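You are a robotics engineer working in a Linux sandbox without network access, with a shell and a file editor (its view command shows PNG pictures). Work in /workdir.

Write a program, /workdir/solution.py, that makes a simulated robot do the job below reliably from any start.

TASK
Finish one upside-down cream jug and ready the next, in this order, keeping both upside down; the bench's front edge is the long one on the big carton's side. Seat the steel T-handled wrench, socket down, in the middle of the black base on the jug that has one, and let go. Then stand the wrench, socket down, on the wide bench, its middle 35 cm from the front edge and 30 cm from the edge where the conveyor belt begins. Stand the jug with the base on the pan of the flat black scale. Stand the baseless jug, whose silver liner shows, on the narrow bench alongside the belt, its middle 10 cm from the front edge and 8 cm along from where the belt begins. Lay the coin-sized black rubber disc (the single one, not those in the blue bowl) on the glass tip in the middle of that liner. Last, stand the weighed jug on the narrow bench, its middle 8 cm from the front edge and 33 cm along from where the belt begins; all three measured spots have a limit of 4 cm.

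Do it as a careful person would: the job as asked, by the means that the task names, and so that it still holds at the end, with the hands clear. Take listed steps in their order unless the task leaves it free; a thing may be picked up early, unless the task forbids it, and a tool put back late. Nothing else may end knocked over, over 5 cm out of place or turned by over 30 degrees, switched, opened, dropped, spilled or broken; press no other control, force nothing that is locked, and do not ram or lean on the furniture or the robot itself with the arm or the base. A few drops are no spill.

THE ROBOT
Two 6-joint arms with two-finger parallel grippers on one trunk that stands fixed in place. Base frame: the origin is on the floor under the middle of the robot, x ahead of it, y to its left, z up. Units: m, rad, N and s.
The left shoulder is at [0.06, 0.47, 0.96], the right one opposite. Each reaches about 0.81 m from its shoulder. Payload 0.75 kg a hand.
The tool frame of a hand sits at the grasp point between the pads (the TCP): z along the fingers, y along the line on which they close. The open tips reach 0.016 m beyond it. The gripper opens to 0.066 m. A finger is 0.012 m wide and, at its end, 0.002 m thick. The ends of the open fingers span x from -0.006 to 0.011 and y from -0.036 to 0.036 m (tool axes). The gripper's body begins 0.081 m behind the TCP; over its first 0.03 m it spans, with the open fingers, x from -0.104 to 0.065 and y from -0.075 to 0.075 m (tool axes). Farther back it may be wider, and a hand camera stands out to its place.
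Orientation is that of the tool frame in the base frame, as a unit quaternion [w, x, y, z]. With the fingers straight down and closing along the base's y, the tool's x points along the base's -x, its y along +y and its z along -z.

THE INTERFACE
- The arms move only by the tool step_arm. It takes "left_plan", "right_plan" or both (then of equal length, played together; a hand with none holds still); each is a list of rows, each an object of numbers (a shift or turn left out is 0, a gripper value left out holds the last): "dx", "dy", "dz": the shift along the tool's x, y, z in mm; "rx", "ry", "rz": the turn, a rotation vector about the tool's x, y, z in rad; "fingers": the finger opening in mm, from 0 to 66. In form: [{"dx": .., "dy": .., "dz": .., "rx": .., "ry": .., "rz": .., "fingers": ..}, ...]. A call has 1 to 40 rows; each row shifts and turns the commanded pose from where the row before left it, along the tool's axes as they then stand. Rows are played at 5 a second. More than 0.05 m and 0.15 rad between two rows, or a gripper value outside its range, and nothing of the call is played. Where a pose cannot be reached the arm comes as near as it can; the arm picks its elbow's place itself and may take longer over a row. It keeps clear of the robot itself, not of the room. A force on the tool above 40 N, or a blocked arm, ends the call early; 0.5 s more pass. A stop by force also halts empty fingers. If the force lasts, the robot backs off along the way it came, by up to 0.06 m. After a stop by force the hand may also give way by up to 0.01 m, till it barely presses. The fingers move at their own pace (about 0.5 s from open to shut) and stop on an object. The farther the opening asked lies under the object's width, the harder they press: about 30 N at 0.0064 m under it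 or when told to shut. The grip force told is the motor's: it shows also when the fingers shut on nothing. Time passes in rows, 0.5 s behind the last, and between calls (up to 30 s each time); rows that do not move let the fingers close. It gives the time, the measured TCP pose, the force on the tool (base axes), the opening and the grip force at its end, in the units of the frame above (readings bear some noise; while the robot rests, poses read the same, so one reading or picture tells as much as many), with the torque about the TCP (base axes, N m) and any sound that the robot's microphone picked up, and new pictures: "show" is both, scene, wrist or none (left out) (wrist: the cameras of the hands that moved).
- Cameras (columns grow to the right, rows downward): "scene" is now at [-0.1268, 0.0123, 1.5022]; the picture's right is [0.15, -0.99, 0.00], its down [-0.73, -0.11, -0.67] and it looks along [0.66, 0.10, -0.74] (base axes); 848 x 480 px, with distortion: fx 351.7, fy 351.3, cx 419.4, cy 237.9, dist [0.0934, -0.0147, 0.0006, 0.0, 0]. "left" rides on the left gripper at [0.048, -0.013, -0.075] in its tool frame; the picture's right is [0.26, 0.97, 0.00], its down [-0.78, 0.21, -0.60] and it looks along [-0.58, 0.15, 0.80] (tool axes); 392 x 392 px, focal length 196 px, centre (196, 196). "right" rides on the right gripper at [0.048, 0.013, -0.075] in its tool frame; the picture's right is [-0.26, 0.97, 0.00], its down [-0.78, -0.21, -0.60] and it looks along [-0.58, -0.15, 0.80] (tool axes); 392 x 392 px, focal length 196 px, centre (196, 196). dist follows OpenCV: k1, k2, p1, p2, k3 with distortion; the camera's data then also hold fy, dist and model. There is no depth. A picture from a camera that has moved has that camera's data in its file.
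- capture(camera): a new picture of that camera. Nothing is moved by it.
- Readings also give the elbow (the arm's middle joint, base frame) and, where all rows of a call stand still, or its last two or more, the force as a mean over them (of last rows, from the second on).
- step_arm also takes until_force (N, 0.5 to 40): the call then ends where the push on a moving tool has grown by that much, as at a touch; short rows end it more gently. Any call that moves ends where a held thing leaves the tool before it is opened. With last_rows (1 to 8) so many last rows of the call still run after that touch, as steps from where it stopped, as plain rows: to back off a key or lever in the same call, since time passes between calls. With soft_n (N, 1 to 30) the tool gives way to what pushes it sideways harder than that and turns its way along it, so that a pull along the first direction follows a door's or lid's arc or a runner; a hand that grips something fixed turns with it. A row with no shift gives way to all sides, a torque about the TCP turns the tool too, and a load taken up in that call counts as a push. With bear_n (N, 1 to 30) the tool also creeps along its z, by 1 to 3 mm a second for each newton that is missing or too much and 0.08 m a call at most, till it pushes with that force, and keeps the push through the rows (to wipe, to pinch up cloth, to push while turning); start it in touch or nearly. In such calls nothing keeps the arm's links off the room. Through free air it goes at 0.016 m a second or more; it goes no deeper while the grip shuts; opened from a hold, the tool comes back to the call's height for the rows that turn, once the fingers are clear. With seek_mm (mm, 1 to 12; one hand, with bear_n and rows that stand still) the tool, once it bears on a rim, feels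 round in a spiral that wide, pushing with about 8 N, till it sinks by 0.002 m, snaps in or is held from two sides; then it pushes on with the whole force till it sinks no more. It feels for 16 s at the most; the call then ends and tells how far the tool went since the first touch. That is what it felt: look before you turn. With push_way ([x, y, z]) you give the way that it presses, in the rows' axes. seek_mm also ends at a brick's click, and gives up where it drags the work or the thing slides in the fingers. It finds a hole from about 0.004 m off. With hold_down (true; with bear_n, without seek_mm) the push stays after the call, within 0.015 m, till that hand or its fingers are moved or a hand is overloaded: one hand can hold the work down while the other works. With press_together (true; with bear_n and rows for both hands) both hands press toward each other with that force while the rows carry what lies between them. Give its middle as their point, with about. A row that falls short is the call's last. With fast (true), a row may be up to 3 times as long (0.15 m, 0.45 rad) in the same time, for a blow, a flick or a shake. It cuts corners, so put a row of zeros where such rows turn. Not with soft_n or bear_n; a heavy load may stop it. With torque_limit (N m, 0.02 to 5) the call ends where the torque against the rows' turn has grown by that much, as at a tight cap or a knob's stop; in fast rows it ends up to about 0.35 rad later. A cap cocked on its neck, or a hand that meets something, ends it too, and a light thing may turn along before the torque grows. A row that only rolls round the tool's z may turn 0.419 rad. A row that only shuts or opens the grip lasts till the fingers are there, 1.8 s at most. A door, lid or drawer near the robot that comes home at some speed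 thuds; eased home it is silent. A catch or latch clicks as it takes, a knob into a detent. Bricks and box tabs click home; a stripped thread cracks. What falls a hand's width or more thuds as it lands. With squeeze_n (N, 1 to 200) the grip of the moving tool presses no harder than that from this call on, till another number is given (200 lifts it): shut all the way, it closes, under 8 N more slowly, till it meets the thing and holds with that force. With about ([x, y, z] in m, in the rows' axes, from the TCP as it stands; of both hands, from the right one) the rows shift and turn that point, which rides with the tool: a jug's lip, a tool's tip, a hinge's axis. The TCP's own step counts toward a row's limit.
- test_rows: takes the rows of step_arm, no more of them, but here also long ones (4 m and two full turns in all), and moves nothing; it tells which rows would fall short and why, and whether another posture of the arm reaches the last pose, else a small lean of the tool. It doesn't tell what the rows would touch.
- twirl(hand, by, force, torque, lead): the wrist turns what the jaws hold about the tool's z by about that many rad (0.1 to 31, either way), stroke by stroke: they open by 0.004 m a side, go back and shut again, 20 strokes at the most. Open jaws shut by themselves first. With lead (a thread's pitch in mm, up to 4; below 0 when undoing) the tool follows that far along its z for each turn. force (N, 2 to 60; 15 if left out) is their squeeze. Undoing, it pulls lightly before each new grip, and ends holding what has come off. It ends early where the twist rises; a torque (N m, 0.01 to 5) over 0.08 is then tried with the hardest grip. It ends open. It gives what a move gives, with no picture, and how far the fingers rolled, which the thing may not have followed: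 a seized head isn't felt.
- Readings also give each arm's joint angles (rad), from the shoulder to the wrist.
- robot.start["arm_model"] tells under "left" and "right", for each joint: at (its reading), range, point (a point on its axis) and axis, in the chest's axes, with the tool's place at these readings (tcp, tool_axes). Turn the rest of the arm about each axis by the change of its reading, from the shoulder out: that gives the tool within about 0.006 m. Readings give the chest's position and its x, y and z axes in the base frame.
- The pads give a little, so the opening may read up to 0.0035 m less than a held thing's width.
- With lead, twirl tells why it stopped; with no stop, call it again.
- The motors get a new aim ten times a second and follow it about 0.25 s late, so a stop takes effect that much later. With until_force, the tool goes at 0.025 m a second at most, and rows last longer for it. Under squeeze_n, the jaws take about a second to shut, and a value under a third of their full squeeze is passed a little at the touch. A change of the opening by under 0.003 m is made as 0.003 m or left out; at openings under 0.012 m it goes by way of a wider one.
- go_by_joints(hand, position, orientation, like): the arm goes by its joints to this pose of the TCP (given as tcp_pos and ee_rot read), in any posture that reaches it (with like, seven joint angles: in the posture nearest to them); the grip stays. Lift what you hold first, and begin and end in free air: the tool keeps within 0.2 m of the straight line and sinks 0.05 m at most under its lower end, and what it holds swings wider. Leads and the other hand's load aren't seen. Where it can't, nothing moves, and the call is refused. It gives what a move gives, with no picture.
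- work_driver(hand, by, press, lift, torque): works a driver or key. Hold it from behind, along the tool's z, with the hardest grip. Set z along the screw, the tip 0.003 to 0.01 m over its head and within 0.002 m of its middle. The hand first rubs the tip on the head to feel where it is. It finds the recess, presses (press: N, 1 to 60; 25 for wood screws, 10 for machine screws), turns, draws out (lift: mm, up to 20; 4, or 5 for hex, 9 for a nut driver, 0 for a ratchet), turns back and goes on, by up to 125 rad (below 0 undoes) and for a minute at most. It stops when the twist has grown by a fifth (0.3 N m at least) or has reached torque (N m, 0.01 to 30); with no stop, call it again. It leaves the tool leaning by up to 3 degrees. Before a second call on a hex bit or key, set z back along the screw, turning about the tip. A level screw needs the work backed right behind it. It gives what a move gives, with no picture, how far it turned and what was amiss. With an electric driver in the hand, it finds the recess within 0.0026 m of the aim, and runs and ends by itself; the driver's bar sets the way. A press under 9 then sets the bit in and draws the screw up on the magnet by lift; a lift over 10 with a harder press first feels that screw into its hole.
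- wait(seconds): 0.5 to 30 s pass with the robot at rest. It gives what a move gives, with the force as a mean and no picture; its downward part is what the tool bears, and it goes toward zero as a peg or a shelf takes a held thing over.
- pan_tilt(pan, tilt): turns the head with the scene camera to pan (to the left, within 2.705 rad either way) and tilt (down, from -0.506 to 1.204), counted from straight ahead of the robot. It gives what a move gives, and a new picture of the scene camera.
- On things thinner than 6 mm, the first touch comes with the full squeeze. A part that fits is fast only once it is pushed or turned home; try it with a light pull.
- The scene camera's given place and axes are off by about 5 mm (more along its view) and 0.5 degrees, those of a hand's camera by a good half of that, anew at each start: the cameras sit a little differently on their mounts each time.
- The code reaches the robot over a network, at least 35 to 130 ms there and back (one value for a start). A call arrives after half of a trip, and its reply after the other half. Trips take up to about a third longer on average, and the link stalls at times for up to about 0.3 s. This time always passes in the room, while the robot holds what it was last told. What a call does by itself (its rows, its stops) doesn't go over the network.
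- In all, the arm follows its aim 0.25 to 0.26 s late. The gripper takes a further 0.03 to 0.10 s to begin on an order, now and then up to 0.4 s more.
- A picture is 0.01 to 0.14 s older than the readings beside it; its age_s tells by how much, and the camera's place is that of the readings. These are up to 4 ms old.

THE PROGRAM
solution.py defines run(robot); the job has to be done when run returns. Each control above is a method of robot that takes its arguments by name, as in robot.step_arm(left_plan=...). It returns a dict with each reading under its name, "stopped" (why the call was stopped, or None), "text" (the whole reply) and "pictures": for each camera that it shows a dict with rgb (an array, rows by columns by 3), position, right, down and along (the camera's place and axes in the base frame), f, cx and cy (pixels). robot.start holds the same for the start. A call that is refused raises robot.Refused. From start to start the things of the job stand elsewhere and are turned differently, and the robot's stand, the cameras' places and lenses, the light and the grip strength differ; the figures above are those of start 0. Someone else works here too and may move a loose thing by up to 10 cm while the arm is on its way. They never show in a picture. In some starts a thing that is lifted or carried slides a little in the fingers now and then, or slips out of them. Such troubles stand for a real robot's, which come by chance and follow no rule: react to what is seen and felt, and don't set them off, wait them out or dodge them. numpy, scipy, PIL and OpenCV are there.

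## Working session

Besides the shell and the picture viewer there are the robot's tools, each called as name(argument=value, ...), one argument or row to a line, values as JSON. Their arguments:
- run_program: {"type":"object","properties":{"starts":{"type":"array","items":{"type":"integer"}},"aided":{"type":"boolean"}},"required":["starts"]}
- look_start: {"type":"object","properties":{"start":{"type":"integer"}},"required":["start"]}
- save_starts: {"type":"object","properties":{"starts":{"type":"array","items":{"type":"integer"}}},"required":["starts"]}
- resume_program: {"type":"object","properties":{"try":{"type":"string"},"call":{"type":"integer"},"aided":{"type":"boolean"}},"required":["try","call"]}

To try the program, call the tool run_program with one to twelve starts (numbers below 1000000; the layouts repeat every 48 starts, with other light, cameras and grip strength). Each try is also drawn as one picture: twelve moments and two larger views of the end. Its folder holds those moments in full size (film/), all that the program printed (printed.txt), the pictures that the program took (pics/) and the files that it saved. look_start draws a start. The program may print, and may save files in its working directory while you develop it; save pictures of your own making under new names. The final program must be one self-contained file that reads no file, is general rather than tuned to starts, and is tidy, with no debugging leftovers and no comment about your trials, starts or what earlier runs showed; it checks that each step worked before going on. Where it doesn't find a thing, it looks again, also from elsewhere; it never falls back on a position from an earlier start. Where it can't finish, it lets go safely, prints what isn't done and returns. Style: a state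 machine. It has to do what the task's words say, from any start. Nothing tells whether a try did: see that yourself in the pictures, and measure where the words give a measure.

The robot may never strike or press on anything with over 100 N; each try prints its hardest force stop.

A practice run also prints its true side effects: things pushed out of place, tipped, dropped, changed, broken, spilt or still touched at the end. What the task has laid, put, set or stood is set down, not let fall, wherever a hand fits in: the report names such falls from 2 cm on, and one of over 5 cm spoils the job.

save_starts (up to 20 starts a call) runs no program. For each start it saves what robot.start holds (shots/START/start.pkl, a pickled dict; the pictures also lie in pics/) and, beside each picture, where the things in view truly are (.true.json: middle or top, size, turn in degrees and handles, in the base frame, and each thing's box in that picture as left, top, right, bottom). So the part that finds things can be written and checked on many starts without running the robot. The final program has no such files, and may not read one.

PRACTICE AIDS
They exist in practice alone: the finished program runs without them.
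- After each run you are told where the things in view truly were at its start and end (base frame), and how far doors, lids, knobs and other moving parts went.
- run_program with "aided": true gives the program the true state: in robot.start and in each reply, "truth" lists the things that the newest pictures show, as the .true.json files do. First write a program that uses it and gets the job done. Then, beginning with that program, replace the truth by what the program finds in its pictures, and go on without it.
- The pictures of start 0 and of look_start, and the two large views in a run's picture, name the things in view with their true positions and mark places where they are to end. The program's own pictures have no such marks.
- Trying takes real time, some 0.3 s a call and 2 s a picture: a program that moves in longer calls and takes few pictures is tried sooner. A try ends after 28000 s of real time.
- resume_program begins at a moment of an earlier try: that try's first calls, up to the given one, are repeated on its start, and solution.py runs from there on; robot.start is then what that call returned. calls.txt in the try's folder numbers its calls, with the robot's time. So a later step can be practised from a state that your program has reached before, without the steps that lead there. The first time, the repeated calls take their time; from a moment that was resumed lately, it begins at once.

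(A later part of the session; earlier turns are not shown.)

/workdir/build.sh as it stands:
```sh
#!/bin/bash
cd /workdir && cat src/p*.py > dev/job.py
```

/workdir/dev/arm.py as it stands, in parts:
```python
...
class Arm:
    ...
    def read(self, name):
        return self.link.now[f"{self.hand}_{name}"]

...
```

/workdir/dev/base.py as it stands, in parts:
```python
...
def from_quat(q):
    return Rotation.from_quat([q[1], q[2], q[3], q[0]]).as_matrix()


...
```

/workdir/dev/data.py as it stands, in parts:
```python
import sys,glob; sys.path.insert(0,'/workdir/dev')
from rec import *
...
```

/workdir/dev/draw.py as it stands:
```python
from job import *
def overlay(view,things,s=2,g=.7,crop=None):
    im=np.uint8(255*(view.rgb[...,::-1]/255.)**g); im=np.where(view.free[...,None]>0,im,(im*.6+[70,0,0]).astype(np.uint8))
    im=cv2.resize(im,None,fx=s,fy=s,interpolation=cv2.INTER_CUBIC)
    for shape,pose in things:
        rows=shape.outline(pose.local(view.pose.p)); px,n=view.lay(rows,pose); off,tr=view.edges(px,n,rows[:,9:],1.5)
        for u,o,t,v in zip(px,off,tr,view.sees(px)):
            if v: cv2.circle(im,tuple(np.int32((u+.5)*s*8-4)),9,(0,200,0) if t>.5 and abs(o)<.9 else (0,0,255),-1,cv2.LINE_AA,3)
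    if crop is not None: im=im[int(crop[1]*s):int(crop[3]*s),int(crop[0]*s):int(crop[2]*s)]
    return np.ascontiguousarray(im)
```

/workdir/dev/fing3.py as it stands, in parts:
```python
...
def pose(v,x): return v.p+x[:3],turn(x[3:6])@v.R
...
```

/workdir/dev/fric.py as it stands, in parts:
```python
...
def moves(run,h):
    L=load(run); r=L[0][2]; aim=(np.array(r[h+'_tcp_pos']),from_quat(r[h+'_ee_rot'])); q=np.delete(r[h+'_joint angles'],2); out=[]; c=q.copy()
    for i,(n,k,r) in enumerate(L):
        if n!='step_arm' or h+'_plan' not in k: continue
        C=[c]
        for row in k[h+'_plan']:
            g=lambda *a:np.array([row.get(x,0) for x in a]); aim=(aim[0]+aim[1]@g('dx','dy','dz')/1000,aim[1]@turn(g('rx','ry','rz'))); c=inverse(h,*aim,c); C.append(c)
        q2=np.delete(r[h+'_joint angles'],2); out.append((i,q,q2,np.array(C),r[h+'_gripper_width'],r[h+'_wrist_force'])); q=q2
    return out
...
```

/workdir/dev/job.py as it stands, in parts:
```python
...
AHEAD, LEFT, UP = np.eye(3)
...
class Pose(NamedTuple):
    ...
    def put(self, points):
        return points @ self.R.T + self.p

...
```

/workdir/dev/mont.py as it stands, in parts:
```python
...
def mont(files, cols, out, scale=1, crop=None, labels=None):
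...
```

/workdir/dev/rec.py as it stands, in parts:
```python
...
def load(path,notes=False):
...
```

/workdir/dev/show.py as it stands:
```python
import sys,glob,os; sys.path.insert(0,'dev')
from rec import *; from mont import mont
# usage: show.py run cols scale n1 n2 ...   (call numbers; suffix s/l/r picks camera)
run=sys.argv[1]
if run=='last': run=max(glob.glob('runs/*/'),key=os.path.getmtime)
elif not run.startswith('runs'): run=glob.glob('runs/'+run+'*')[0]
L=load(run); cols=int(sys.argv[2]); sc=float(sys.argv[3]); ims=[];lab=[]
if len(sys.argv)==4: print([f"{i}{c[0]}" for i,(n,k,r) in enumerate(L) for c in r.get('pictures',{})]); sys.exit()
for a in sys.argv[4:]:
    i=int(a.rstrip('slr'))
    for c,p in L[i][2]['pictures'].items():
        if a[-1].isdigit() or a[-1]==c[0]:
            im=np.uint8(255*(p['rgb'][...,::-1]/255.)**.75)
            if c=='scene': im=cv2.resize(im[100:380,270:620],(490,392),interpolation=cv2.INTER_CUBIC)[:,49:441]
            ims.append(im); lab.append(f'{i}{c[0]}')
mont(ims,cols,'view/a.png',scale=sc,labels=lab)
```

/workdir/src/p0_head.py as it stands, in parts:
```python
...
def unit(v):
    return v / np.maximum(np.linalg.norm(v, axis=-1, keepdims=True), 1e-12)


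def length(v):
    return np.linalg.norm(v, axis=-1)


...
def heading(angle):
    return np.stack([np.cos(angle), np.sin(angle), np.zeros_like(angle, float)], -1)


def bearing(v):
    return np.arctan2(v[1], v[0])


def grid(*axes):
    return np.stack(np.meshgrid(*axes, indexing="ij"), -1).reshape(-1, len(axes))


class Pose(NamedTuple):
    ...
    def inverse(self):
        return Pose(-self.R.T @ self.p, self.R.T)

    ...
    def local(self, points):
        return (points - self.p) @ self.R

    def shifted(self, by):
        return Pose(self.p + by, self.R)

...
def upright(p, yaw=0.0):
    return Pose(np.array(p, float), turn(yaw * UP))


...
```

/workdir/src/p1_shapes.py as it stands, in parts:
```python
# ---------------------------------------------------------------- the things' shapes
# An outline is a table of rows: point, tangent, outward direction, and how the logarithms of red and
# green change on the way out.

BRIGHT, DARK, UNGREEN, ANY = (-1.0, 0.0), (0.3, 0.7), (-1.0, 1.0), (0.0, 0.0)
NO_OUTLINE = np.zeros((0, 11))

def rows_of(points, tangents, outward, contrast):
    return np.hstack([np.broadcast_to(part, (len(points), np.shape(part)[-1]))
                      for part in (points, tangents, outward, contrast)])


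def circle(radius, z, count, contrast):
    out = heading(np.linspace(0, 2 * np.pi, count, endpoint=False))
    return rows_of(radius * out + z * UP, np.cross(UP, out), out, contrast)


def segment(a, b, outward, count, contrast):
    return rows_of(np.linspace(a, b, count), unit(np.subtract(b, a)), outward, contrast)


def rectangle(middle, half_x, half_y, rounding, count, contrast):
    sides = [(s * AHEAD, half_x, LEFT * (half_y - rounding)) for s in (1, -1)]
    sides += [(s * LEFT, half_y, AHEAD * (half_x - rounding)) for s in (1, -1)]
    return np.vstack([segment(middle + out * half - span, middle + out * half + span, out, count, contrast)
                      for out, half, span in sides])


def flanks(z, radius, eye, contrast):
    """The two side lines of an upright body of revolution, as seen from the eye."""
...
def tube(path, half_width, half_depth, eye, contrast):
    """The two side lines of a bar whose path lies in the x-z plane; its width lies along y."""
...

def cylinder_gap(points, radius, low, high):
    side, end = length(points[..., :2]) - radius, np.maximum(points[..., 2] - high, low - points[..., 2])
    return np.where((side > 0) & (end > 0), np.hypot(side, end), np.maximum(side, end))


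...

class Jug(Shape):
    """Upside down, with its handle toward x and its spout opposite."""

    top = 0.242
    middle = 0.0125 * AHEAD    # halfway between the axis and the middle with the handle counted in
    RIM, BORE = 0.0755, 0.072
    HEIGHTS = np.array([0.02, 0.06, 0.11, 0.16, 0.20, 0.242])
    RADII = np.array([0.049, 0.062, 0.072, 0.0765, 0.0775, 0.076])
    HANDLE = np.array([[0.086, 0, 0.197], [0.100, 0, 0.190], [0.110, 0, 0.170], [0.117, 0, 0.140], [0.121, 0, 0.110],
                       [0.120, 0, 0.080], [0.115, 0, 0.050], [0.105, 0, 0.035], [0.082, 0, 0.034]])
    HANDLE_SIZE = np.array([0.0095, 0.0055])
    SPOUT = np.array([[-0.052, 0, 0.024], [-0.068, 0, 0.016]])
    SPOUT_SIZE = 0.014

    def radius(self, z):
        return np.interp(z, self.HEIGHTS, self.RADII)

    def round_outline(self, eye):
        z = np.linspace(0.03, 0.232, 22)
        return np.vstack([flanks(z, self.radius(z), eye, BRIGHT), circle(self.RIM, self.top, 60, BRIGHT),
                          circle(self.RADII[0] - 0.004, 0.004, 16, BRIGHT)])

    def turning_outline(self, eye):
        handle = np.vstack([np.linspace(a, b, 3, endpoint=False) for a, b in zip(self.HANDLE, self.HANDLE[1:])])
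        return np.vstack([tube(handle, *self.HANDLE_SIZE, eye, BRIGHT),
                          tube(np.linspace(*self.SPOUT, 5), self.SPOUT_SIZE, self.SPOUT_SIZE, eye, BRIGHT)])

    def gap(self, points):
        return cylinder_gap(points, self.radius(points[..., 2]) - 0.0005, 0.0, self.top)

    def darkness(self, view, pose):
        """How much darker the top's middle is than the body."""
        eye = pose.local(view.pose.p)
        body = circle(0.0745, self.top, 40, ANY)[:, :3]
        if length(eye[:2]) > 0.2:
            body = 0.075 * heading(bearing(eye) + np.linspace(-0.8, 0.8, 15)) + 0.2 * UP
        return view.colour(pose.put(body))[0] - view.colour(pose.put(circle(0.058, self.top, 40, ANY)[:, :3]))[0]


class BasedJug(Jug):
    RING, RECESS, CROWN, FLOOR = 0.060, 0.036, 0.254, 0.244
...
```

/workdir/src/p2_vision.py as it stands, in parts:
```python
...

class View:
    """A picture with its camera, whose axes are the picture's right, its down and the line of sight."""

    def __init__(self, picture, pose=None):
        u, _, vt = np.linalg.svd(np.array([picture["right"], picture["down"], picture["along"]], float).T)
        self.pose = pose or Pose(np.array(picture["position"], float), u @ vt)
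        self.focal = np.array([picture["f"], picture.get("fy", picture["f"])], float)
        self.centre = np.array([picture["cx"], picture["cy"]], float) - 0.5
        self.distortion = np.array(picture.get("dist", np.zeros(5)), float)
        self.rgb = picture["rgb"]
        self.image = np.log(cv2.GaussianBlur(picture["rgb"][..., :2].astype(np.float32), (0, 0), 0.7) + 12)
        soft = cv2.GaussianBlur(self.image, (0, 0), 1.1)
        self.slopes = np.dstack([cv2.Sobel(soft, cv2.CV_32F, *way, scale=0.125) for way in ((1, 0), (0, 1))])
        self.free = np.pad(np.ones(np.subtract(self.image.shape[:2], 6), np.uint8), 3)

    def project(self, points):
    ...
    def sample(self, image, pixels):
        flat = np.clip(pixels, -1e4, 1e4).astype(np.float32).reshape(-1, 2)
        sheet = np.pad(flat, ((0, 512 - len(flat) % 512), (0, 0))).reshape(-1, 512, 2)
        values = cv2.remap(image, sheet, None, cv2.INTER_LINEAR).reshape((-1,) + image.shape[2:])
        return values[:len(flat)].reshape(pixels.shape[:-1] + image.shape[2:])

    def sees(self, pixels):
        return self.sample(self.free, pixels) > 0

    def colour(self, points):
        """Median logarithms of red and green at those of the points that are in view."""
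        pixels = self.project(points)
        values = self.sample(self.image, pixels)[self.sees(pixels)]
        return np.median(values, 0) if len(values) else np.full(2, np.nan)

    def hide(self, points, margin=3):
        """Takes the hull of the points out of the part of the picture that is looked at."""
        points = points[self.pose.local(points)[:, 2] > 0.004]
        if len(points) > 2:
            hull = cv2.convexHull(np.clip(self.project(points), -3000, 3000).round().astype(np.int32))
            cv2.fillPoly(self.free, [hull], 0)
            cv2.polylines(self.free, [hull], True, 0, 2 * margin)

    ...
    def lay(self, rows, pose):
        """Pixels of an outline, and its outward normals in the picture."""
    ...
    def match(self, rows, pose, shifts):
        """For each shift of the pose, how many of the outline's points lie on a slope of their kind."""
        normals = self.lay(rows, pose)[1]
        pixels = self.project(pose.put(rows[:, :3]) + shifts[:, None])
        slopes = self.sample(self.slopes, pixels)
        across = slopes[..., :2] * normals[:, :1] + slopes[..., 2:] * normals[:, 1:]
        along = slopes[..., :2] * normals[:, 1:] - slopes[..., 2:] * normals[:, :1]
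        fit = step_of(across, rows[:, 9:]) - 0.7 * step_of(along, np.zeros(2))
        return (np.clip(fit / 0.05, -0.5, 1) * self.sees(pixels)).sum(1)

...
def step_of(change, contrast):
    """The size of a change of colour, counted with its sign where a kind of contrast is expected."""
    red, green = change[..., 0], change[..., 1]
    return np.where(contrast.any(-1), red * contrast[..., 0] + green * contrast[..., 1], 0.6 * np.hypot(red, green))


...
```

View /workdir/view/a.png

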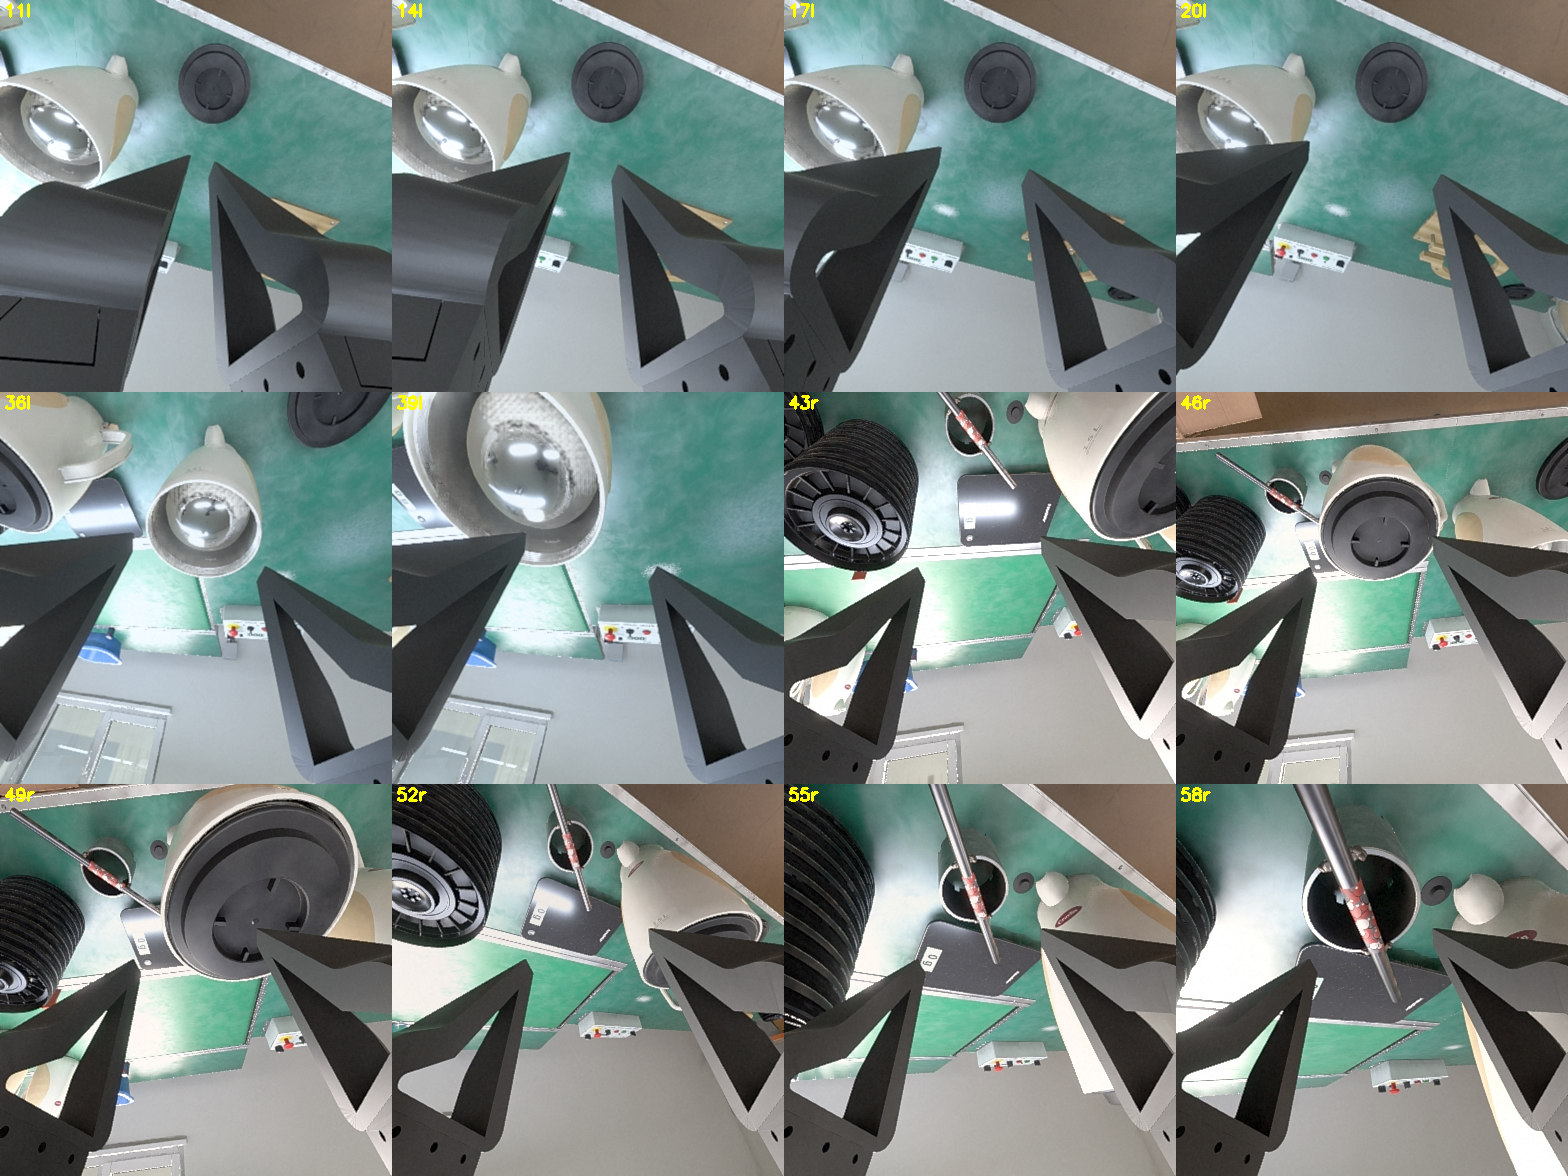

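```bash
cd /workdir && python3 dev/show.py 008 1 1 && python3 dev/show.py 010 1 1 && python3 dev/show.py 009 1 1 && python3 - <<'E'
import sys; sys.path.insert(0,'dev')
from rec import *; from mont import mont; import glob
ims=[];lab=[]
for run,calls in (('008',None),):
    L=load(glob.glob('runs/'+run+'*')[0])
    idx=[i for i,(n,k,r) in enumerate(L) if 'right' in r.get('pictures',{}) and i>=40]
    for i in [idx[0],idx[len(idx)//3],idx[2*len(idx)//3],idx[-1]]:
        im=np.uint8(255*(L[i][2]['pictures']['right']['rgb'][...,::-1]/255.)**.65); ims.append(im[:260,40:340]); lab.append(i)
mont(ims,2,'view/a.png',scale=2.4,labels=lab)
E
```

```text
['0s', '0r', '0l', '3s', '6l', '8l', '10l', '14r', '16r', '18r', '23r', '25r', '27r', '30r', '32r', '34r', '36r', '38r', '39r', '47r', '55r', '63r', '71r', '77r', '81r', '86r', '88r', '90r', '92r', '93s', '95r', '103r', '105r', '107r', '109r', '111r', '117r', '123r', '125r', '127r', '129r', '131r', '139r', '147r', '155r', '164r', '166r', '168r', '170r', '178r', '185r', '187r', '189r', '191r', '193r', '201r', '209r', '217r', '219r', '221r', '223r', '225r', '233r', '238r', '246r', '248r', '250r', '252r', '254r', '262r', '270r', '278r', '287r', '289r', '291r', '292s']
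['0s', '0r', '0l', '3s', '4s', '7r', '9r', '12r', '16r', '18r', '20r', '22r', '23s', '25r', '27r', '29r', '31r', '33r', '35r', '39r', '41s', '43l', '51l', '54l', '56l', '58l', '59s', '61l', '62s', '64l', '66l', '68l', '70l', '72l', '74l', '78l', '80s', '82r', '84r', '92r', '93s']
['4r', '6s', '8l', '9s', '14l', '18l', '25l', '26s', '28l', '30l', '31s', '33l', '35l', '36s', '38l', '40l', '42l', '44l', '46l', '48l', '50l', '52l']
```

View /workdir/view/a.png

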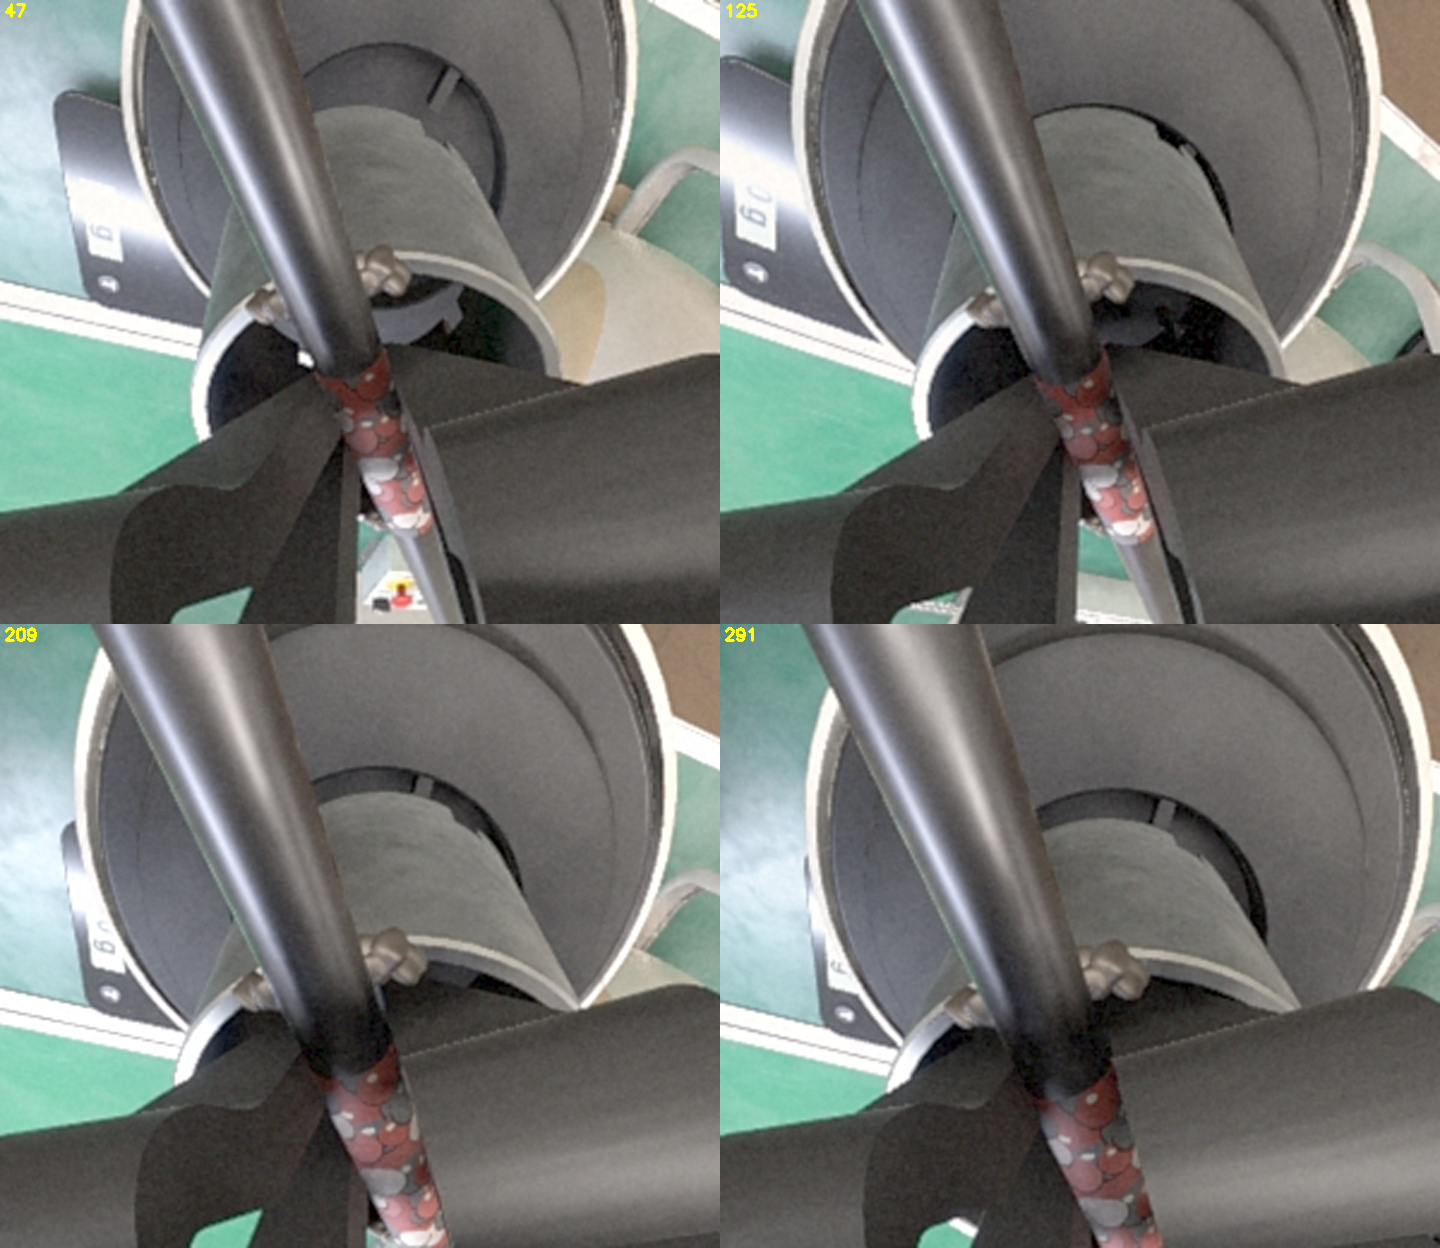

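```bash
cd /workdir && python3 - <<'E'
import re
s=open('src/p1_shapes.py').read()
s=s.replace('''# An outline is a table of rows: point, tangent, outward direction, and how the logarithms of red and
# green change on the way out.

BRIGHT, DARK, UNGREEN, ANY = (-1.0, 0.0), (0.3, 0.7), (-1.0, 1.0), (0.0, 0.0)
NO_OUTLINE = np.zeros((0, 11))''','''# An outline is a table of rows: point, tangent, outward direction, and how the logarithms of red,
# green and blue change on the way out.

CREAM, BRIGHT, DARK, ANY = (-1.2, 0.0, 0.9), (-0.6, -0.4, 0.0), (0.3, 0.7, 0.0), (0.0, 0.0, 0.0)
NO_OUTLINE = np.zeros((0, 12))''')
i=s.index('class Jug(Shape)')
s=s[:i]+'''class Jug(Shape):
    """Upside down, with its handle toward x and its spout opposite."""

    top = 0.242
    middle = 0.0125 * AHEAD    # halfway between the axis and the middle with the handle counted in
    RIM, BORE = 0.0755, 0.072
    HEIGHTS = np.array([0.02, 0.06, 0.11, 0.16, 0.20, 0.242])
    RADII = np.array([0.049, 0.062, 0.072, 0.0765, 0.0775, 0.076])
    HANDLE = np.array([[0.086, 0, 0.197], [0.100, 0, 0.190], [0.110, 0, 0.170], [0.117, 0, 0.140], [0.121, 0, 0.110],
                       [0.120, 0, 0.080], [0.115, 0, 0.050], [0.105, 0, 0.035], [0.082, 0, 0.034]])
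    HANDLE_SIZE = np.array([0.0095, 0.0055])
    SPOUT = np.array([[-0.050, 0, 0.030], [-0.068, 0, 0.016]])
    SPOUT_SIZE = 0.0125

    def radius(self, z):
        return np.interp(z, self.HEIGHTS, self.RADII)

    def round_outline(self, eye):
        z = np.linspace(0.03, 0.232, 22)
        rim = circle(self.RIM, self.top, 60, CREAM)
        return np.vstack([flanks(z, self.radius(z), eye, CREAM), rim[rim[:, 6:9] @ eye < self.RIM]])

    def turning_outline(self, eye):
        handle = np.vstack([np.linspace(a, b, 3, endpoint=False) for a, b in zip(self.HANDLE, self.HANDLE[1:])])
        return np.vstack([tube(handle, *self.HANDLE_SIZE, eye, CREAM),
                          tube(np.linspace(*self.SPOUT, 5), self.SPOUT_SIZE, self.SPOUT_SIZE, eye, CREAM),
                          ball(self.SPOUT[1], self.SPOUT_SIZE, unit(self.SPOUT[1] - self.SPOUT[0]), eye, CREAM)])

    def gap(self, points):
        return cylinder_gap(points, self.radius(points[..., 2]) - 0.0005, 0.0, self.top)

    def darkness(self, view, pose):
        """How much darker the top's middle is than the body."""
        eye = pose.local(view.pose.p)
        body = circle(0.074, self.top, 40, ANY)[:, :3]
        if length(eye[:2]) > 0.2:
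            body = 0.075 * heading(bearing(eye) + np.linspace(-0.8, 0.8, 15)) + 0.2 * UP
        return view.colour(pose.put(body))[0] - view.colour(pose.put(circle(0.052, self.top, 40, ANY)[:, :3]))[0]


class BasedJug(Jug):
    RING, RECESS, CROWN, FLOOR = 0.060, 0.036, 0.254, 0.244
    LUG_HALF, LUG_TOP = 0.0018, 0.254

    def round_outline(self, eye):
        return np.vstack([super().round_outline(eye), circle(self.BORE, self.top, 70, DARK),
                          circle(self.RECESS, self.CROWN, 32, ANY)])

    def turning_outline(self, eye):
        lugs = [segment(0.0285 * out + side, 0.0345 * out + side, side - self.LUG_TOP * UP, 4, ANY)
                for out in heading(np.arange(4) * np.pi / 2)
                for side in np.outer([1, -1], self.LUG_HALF * np.cross(UP, out)) + self.LUG_TOP * UP]
        return np.vstack([super().turning_outline(eye), *lugs[:8 * (length(eye - self.top * UP) < 0.3)]])

    def gap(self, points):
        return np.minimum(super().gap(points), cylinder_gap(points, self.RING, 0.2, self.CROWN - 0.001))

    def has_colour(self, view, pose):
        return self.darkness(view, pose) > 0.45


class BaselessJug(Jug):
    TIP = 0.223

    def round_outline(self, eye):
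        return np.vstack([super().round_outline(eye), circle(self.BORE, self.top, 50, ANY)])

    def has_colour(self, view, pose):
        return self.darkness(view, pose) < 0.6


class Wrench(Shape):
    """Socket down, with its rod along x."""

    top = 0.0575
    symmetry = np.pi
    OUTER, INNER, RIM_HEIGHT, ROD_HEIGHT, ROD_RADIUS, ROD_HALF = 0.035, 0.031, 0.0575, 0.066, 0.0055, 0.11

    def round_outline(self, eye):
        z = np.linspace(0.006, 0.05, 10)
        return np.vstack([circle(self.OUTER, self.RIM_HEIGHT, 44, ANY), circle(self.INNER, self.RIM_HEIGHT, 44, DARK),
                          flanks(z, np.full(10, self.OUTER), eye, ANY), circle(self.OUTER, 0.0, 44, ANY)])

    def turning_outline(self, eye):
        rod = np.linspace(-1, 1, 36)[:, None] * (self.ROD_HALF - 0.004) * AHEAD + self.ROD_HEIGHT * UP
        return tube(rod, self.ROD_RADIUS, self.ROD_RADIUS, eye, ANY)

    def gap(self, points):
        on_rod = np.clip(points[..., :1], -self.ROD_HALF, self.ROD_HALF) * AHEAD + self.ROD_HEIGHT * UP
        return np.minimum(cylinder_gap(points, self.OUTER, 0.0, self.top), length(points - on_rod) - self.ROD_RADIUS)


class Disc(Shape):
    top = 0.002
    symmetry = 0.0
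    least_share = 0.6
    RADIUS, EDGE = 0.0145, 0.002

    def round_outline(self, eye):
        return circle(self.RADIUS, self.EDGE, 32, DARK)


class Scale(Shape):
    """Its display lies toward -y."""

    top = 0.018
    middle = np.array([0.0, 0.018, 0.0])
    HALF = np.array([0.085, 0.11])
    DISPLAY = np.array([0.0, -0.086, 0.03, 0.012])

    def turning_outline(self, eye):
        return np.vstack([rectangle(self.top * UP, *self.HALF, 0.015, 20, DARK),
                          rectangle(np.r_[self.DISPLAY[:2], self.top], *self.DISPLAY[2:], 0.003, 4, BRIGHT)])


class Fingers(Shape):
    """In the tool's frame. The y of a point on a finger is counted from its pad."""

    EDGES = np.array([[[0.0, -0.2, 18.1], [-20.7, 5.5, -37.5]],
                      [[7.9, 0.8, 17.9], [12.2, 10.4, -3.5]],
                      [[5.8, 0.2, 15.6], [2.2, 0.1, 15.4]]]) / 1000
    BLADE = np.array([[8, -0.5, 16], [0, -0.5, 16], [8, 2.5, 16], [0, 2.5, 16], [15.5, 17, -18], [12, 2, -18],
                      [-25, 6, -48], [-25, 30, -48], [20, 30, -40], [20, 5, -40]]) / 1000
    KNUCKLE = grid([-25, 25], [4, 70], [-60, -34]) / 1000

    def __init__(self, opening):
        self.opening = opening

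    def both(self, points):
        return [(points + self.opening / 2 * LEFT) * [1, side, 1] for side in (1, -1)]

    def turning_outline(self, eye):
        return np.vstack([segment(*edge, out, count, DARK) for edges, side in zip(self.both(self.EDGES), (1, -1))
                          for edge, out, count in zip(edges, (-side * LEFT, side * LEFT + UP, UP), (24, 16, 3))])

    def hulls(self):
        return self.both(self.BLADE) + self.both(self.KNUCKLE)
'''
s=s.replace('''def cylinder_gap''','''def ball(middle, radius, toward, eye, contrast):
    """The outline of the half of a ball that lies toward a given way."""
    sight = unit(eye - middle)
    first = unit(toward - sight * (toward @ sight))
    angles = np.linspace(-1.3, 1.3, 9)[:, None]
    out = np.cos(angles) * first + np.sin(angles) * np.cross(sight, first)
    return rows_of(middle + radius * out, np.cross(sight, out), out, contrast)


def cylinder_gap''')
open('src/p1_shapes.py','w').write(s)
s=open('src/p2_vision.py').read()
s=s.replace('picture["rgb"][..., :2].astype','picture["rgb"].astype').replace('np.full(2, np.nan)','np.full(3, np.nan)').replace('logarithms of red and green','logarithms of red, green and blue')
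s=s.replace('''        self.slopes = np.dstack([cv2.Sobel(soft, cv2.CV_32F, *way, scale=0.125) for way in ((1, 0), (0, 1))])''','''        self.slopes = [cv2.Sobel(soft, cv2.CV_32F, *way, scale=0.125) for way in ((1, 0), (0, 1))]''')
s=s.replace('''        slopes = self.sample(self.slopes, pixels)
        across = slopes[..., :2] * normals[:, :1] + slopes[..., 2:] * normals[:, 1:]
        along = slopes[..., :2] * normals[:, 1:] - slopes[..., 2:] * normals[:, :1]
        fit = step_of(across, rows[:, 9:]) - 0.7 * step_of(along, np.zeros(2))
        return (np.clip(fit / 0.05, -0.5, 1) * self.sees(pixels)).sum(1)''','''        right, down = (self.sample(slope, pixels) for slope in self.slopes)
        across = step_of(right * normals[:, :1] + down * normals[:, 1:], rows[:, 9:])
        along = step_of(right * normals[:, 1:] - down * normals[:, :1], rows[:, 9:])
        return (np.clip((across - np.abs(along)) / 0.04, -0.5, 1) * self.sees(pixels)).sum(1)''')
s=s.replace('''    red, green = change[..., 0], change[..., 1]
    return np.where(contrast.any(-1), red * contrast[..., 0] + green * contrast[..., 1], 0.6 * np.hypot(red, green))''','''    signed, size = np.einsum("...i,...i", change, contrast), np.sqrt(np.einsum("...i,...i", change, change))
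    return np.where(contrast.any(-1), signed, 0.5 * size)''')
s=s.replace('''    def __init__(self, picture, pose=None):
        u, _, vt = np.linalg.svd(np.array([picture["right"], picture["down"], picture["along"]], float).T)
        self.pose = pose or Pose(np.array(picture["position"], float), u @ vt)
''','''    def __init__(self, picture, pose=None):
        self.pose = pose or camera_of(picture)
''').replace('''class View:''','''def camera_of(picture):
    u, _, vt = np.linalg.svd(np.array([picture["right"], picture["down"], picture["along"]], float).T)
    return Pose(np.array(picture["position"], float), u @ vt)


class View:''')
s+='''

def measure_mount(pictures, stated, opening):
    """Where a hand's camera truly sits in the tool's frame, from the dark fingers in its pictures, or None."""
    view = View(dict(pictures[-1], rgb=np.max([picture["rgb"] for picture in pictures], 0)), stated)
    fingers, home = Fingers(opening), upright(np.zeros(3))
    rows, shifts = fingers.turning_outline(None), grid(*[np.arange(-9, 10) / 1000] * 3)
    grey, normals = cv2.GaussianBlur(view.image.mean(2), (0, 0), 1.3), view.lay(rows, home)[1]
    pixels = view.project(rows[:, :3] + shifts[:, None])
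    steps = view.sample(grey, pixels + 2.5 * normals) - view.sample(grey, pixels - 2.5 * normals)
    rough = home.shifted(shifts[np.minimum(steps, 0.6).sum(1).argmax()])
    seen = fit(view, fingers, rough, [0.003] * 3 + [0.005] * 3, home, reaches=(4, 3, 2))
    return seen.pose.inverse() @ stated if seen.share > 0.55 else None
'''
open('src/p2_vision.py','w').write(s)
E
./build.sh
cat > dev/hv.py <<'E'
# hand views from logs, with calibrated mount and finger mask
import sys,glob; sys.path.insert(0,'/workdir/dev')
from rec import load,thing
from draw import *; from mont import mont
np.set_printoptions(linewidth=200,suppress=True,precision=1)
def toolpose(r,h):
    q=r[h+'_ee_rot']; return Pose(np.array(r[h+'_tcp_pos'],float),Rotation.from_quat([*q[1:],q[0]]).as_matrix())
def allshots(run):
    out=[]; now={}; tag='start'; i=-1
    for n,k,r in load(run,True):
        if n=='note': tag=k['tag']; continue
        now.update(r); i+=1
        for c,p in r.get('pictures',{}).items(): out.append((tag if c!='scene' else 'scene',dict(now),p,c,i))
    return out
def mount_of(S,h):
    big=[s for s in S if s[3]==h and s[1][h+'_gripper_width']>.064][:3]
    st=toolpose(big[0][1],h).inverse()@camera_of(big[0][2])
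    return measure_mount([s[2] for s in big],st,big[0][1][h+'_gripper_width']),st
def handview(s,m):
    h=s[3]; T=toolpose(s[1],h); v=View(s[2],T@m)
    for hull in Fingers(s[1][h+'_gripper_width']).hulls(): v.hide(T.put(hull))
    return v
E
cat > dev/t_mask.py <<'E'
from hv import *; from data import RUNS; import pickle
X=pickle.load(open('dev/fing3.pkl','rb'))[1]; ims=[]
for k,r in enumerate(RUNS):
    S=allshots(r)
    for j,h in enumerate(('left','right')):
        m,st=mount_of(S,h); print(k,h,None if m is None else (m.p-st.p)*1000-X[2*k+j][:3],end='; ')
        if k in(2,) : ims+=[overlay(handview(s,m),[],1,.6) for s in S if s[3]==h and s[0]=='finger']
mont(ims,4,'view/a.png')
E
python3 dev/t_mask.py
```

```text
0 left [-0.5 -0.2  2.4]; 0 right [ 0.2 -0.2  2.1]; 1 left [-0.3  0.3  2.1]; 1 right [-0.3  0.1  1.9]; 2 left [0.4 0.1 0.9]; 2 right [-0.  -1.2  2.3]; 3 left [0.3 0.3 1.4]; 3 right [ 0.  -0.3  1.4]; 4 left [0.2 0.1 2.5]; 4 right [ 0.1 -0.   2. ]; 5 left [-0.   0.2  1.9]; 5 right [ 0.1 -0.   2.4]; 6 left [0.  0.2 1.9]; 6 right [ 0.1 -0.3  2.1]; 7 left [-0.5  0.6  2. ]; 7 right [-0.2  0.2  1.9]; 8 left [-0.2 -0.2  1.9]; 8 right [-0.5 -0.4  1.3]; 9 left [0.3 0.5 2.4]; 9 right [ 0.  -0.1  2.1]; 10 left [0.3 0.1 2. ]; 10 right [-0.3 -0.8  1.8]; 11 left [-0.3 -0.3  2.2]; 11 right [0.3 0.  1.9]; 
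```

View /workdir/view/a.png

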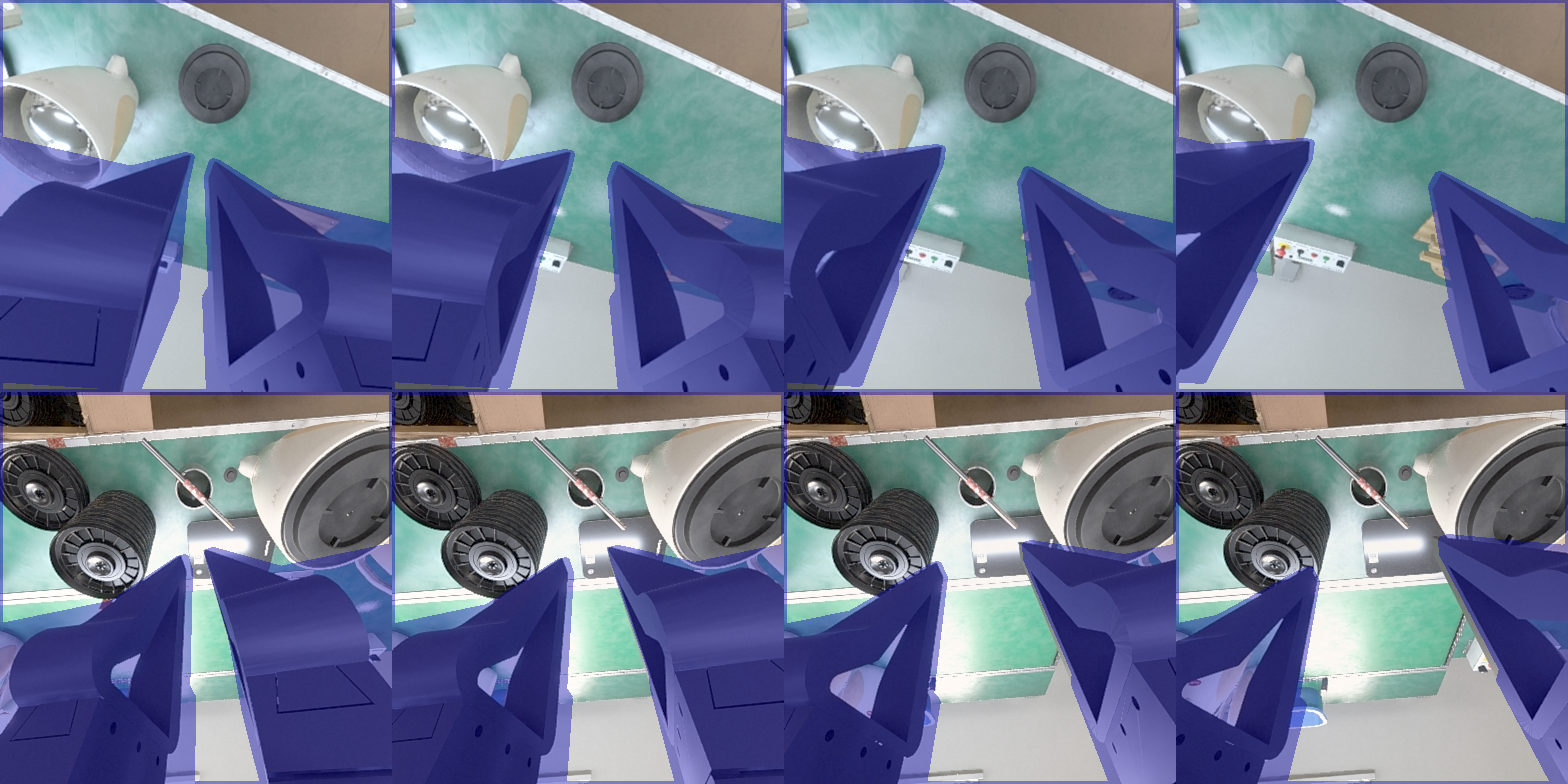

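```bash
cd /workdir && python3 - <<'E'
s=open('src/p1_shapes.py').read()
s=s.replace('''[15.5, 17, -18], [12, 2, -18],
                      [-25, 6, -48], [-25, 30, -48], [20, 30, -40], [20, 5, -40]]) / 1000
    KNUCKLE = grid([-25, 25], [4, 70], [-60, -34]) / 1000''','''[15.5, 17, -18], [13, 2, -18],
                      [-25, 6, -48], [-25, 30, -48], [15, 25, -40], [15, 4, -40]]) / 1000
    KNUCKLE = np.array([[x, y, z] for x, z in ((-22, -50), (-22, -70), (17, -35), (24, -43), (24, -70))
                        for y in (6, 60)]) / 1000''')
open('src/p1_shapes.py','w').write(s)
E
./build.sh; cat > dev/t_mask.py <<'E'
from hv import *; from data import RUNS; import pickle
ims=[]
S=allshots(RUNS[2]); h='right'; m,st=mount_of(S,h)
big=[s for s in S if s[3]==h and s[1][h+'_gripper_width']>.064][:3]
print([s[1][h+'_gripper_width'] for s in big])
v=View(dict(big[0][2],rgb=np.max([s[2]['rgb'] for s in big],0)),m)
ims.append(overlay(v,[(Fingers(.066),upright([0,0,0]))],1.3,.6))
for s in [s for s in S if s[3]==h and s[0]=='finger'][::3]:
    print(s[1][h+'_gripper_width'])
    ims.append(overlay(handview(s,m),[(Fingers(s[1][h+'_gripper_width']),toolpose(s[1],h))],1.3,.6))
mont(ims,3,'view/a.png')
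E
python3 dev/t_mask.py
```

```text
[0.066, 0.066, 0.066]
0.012
0.066
```

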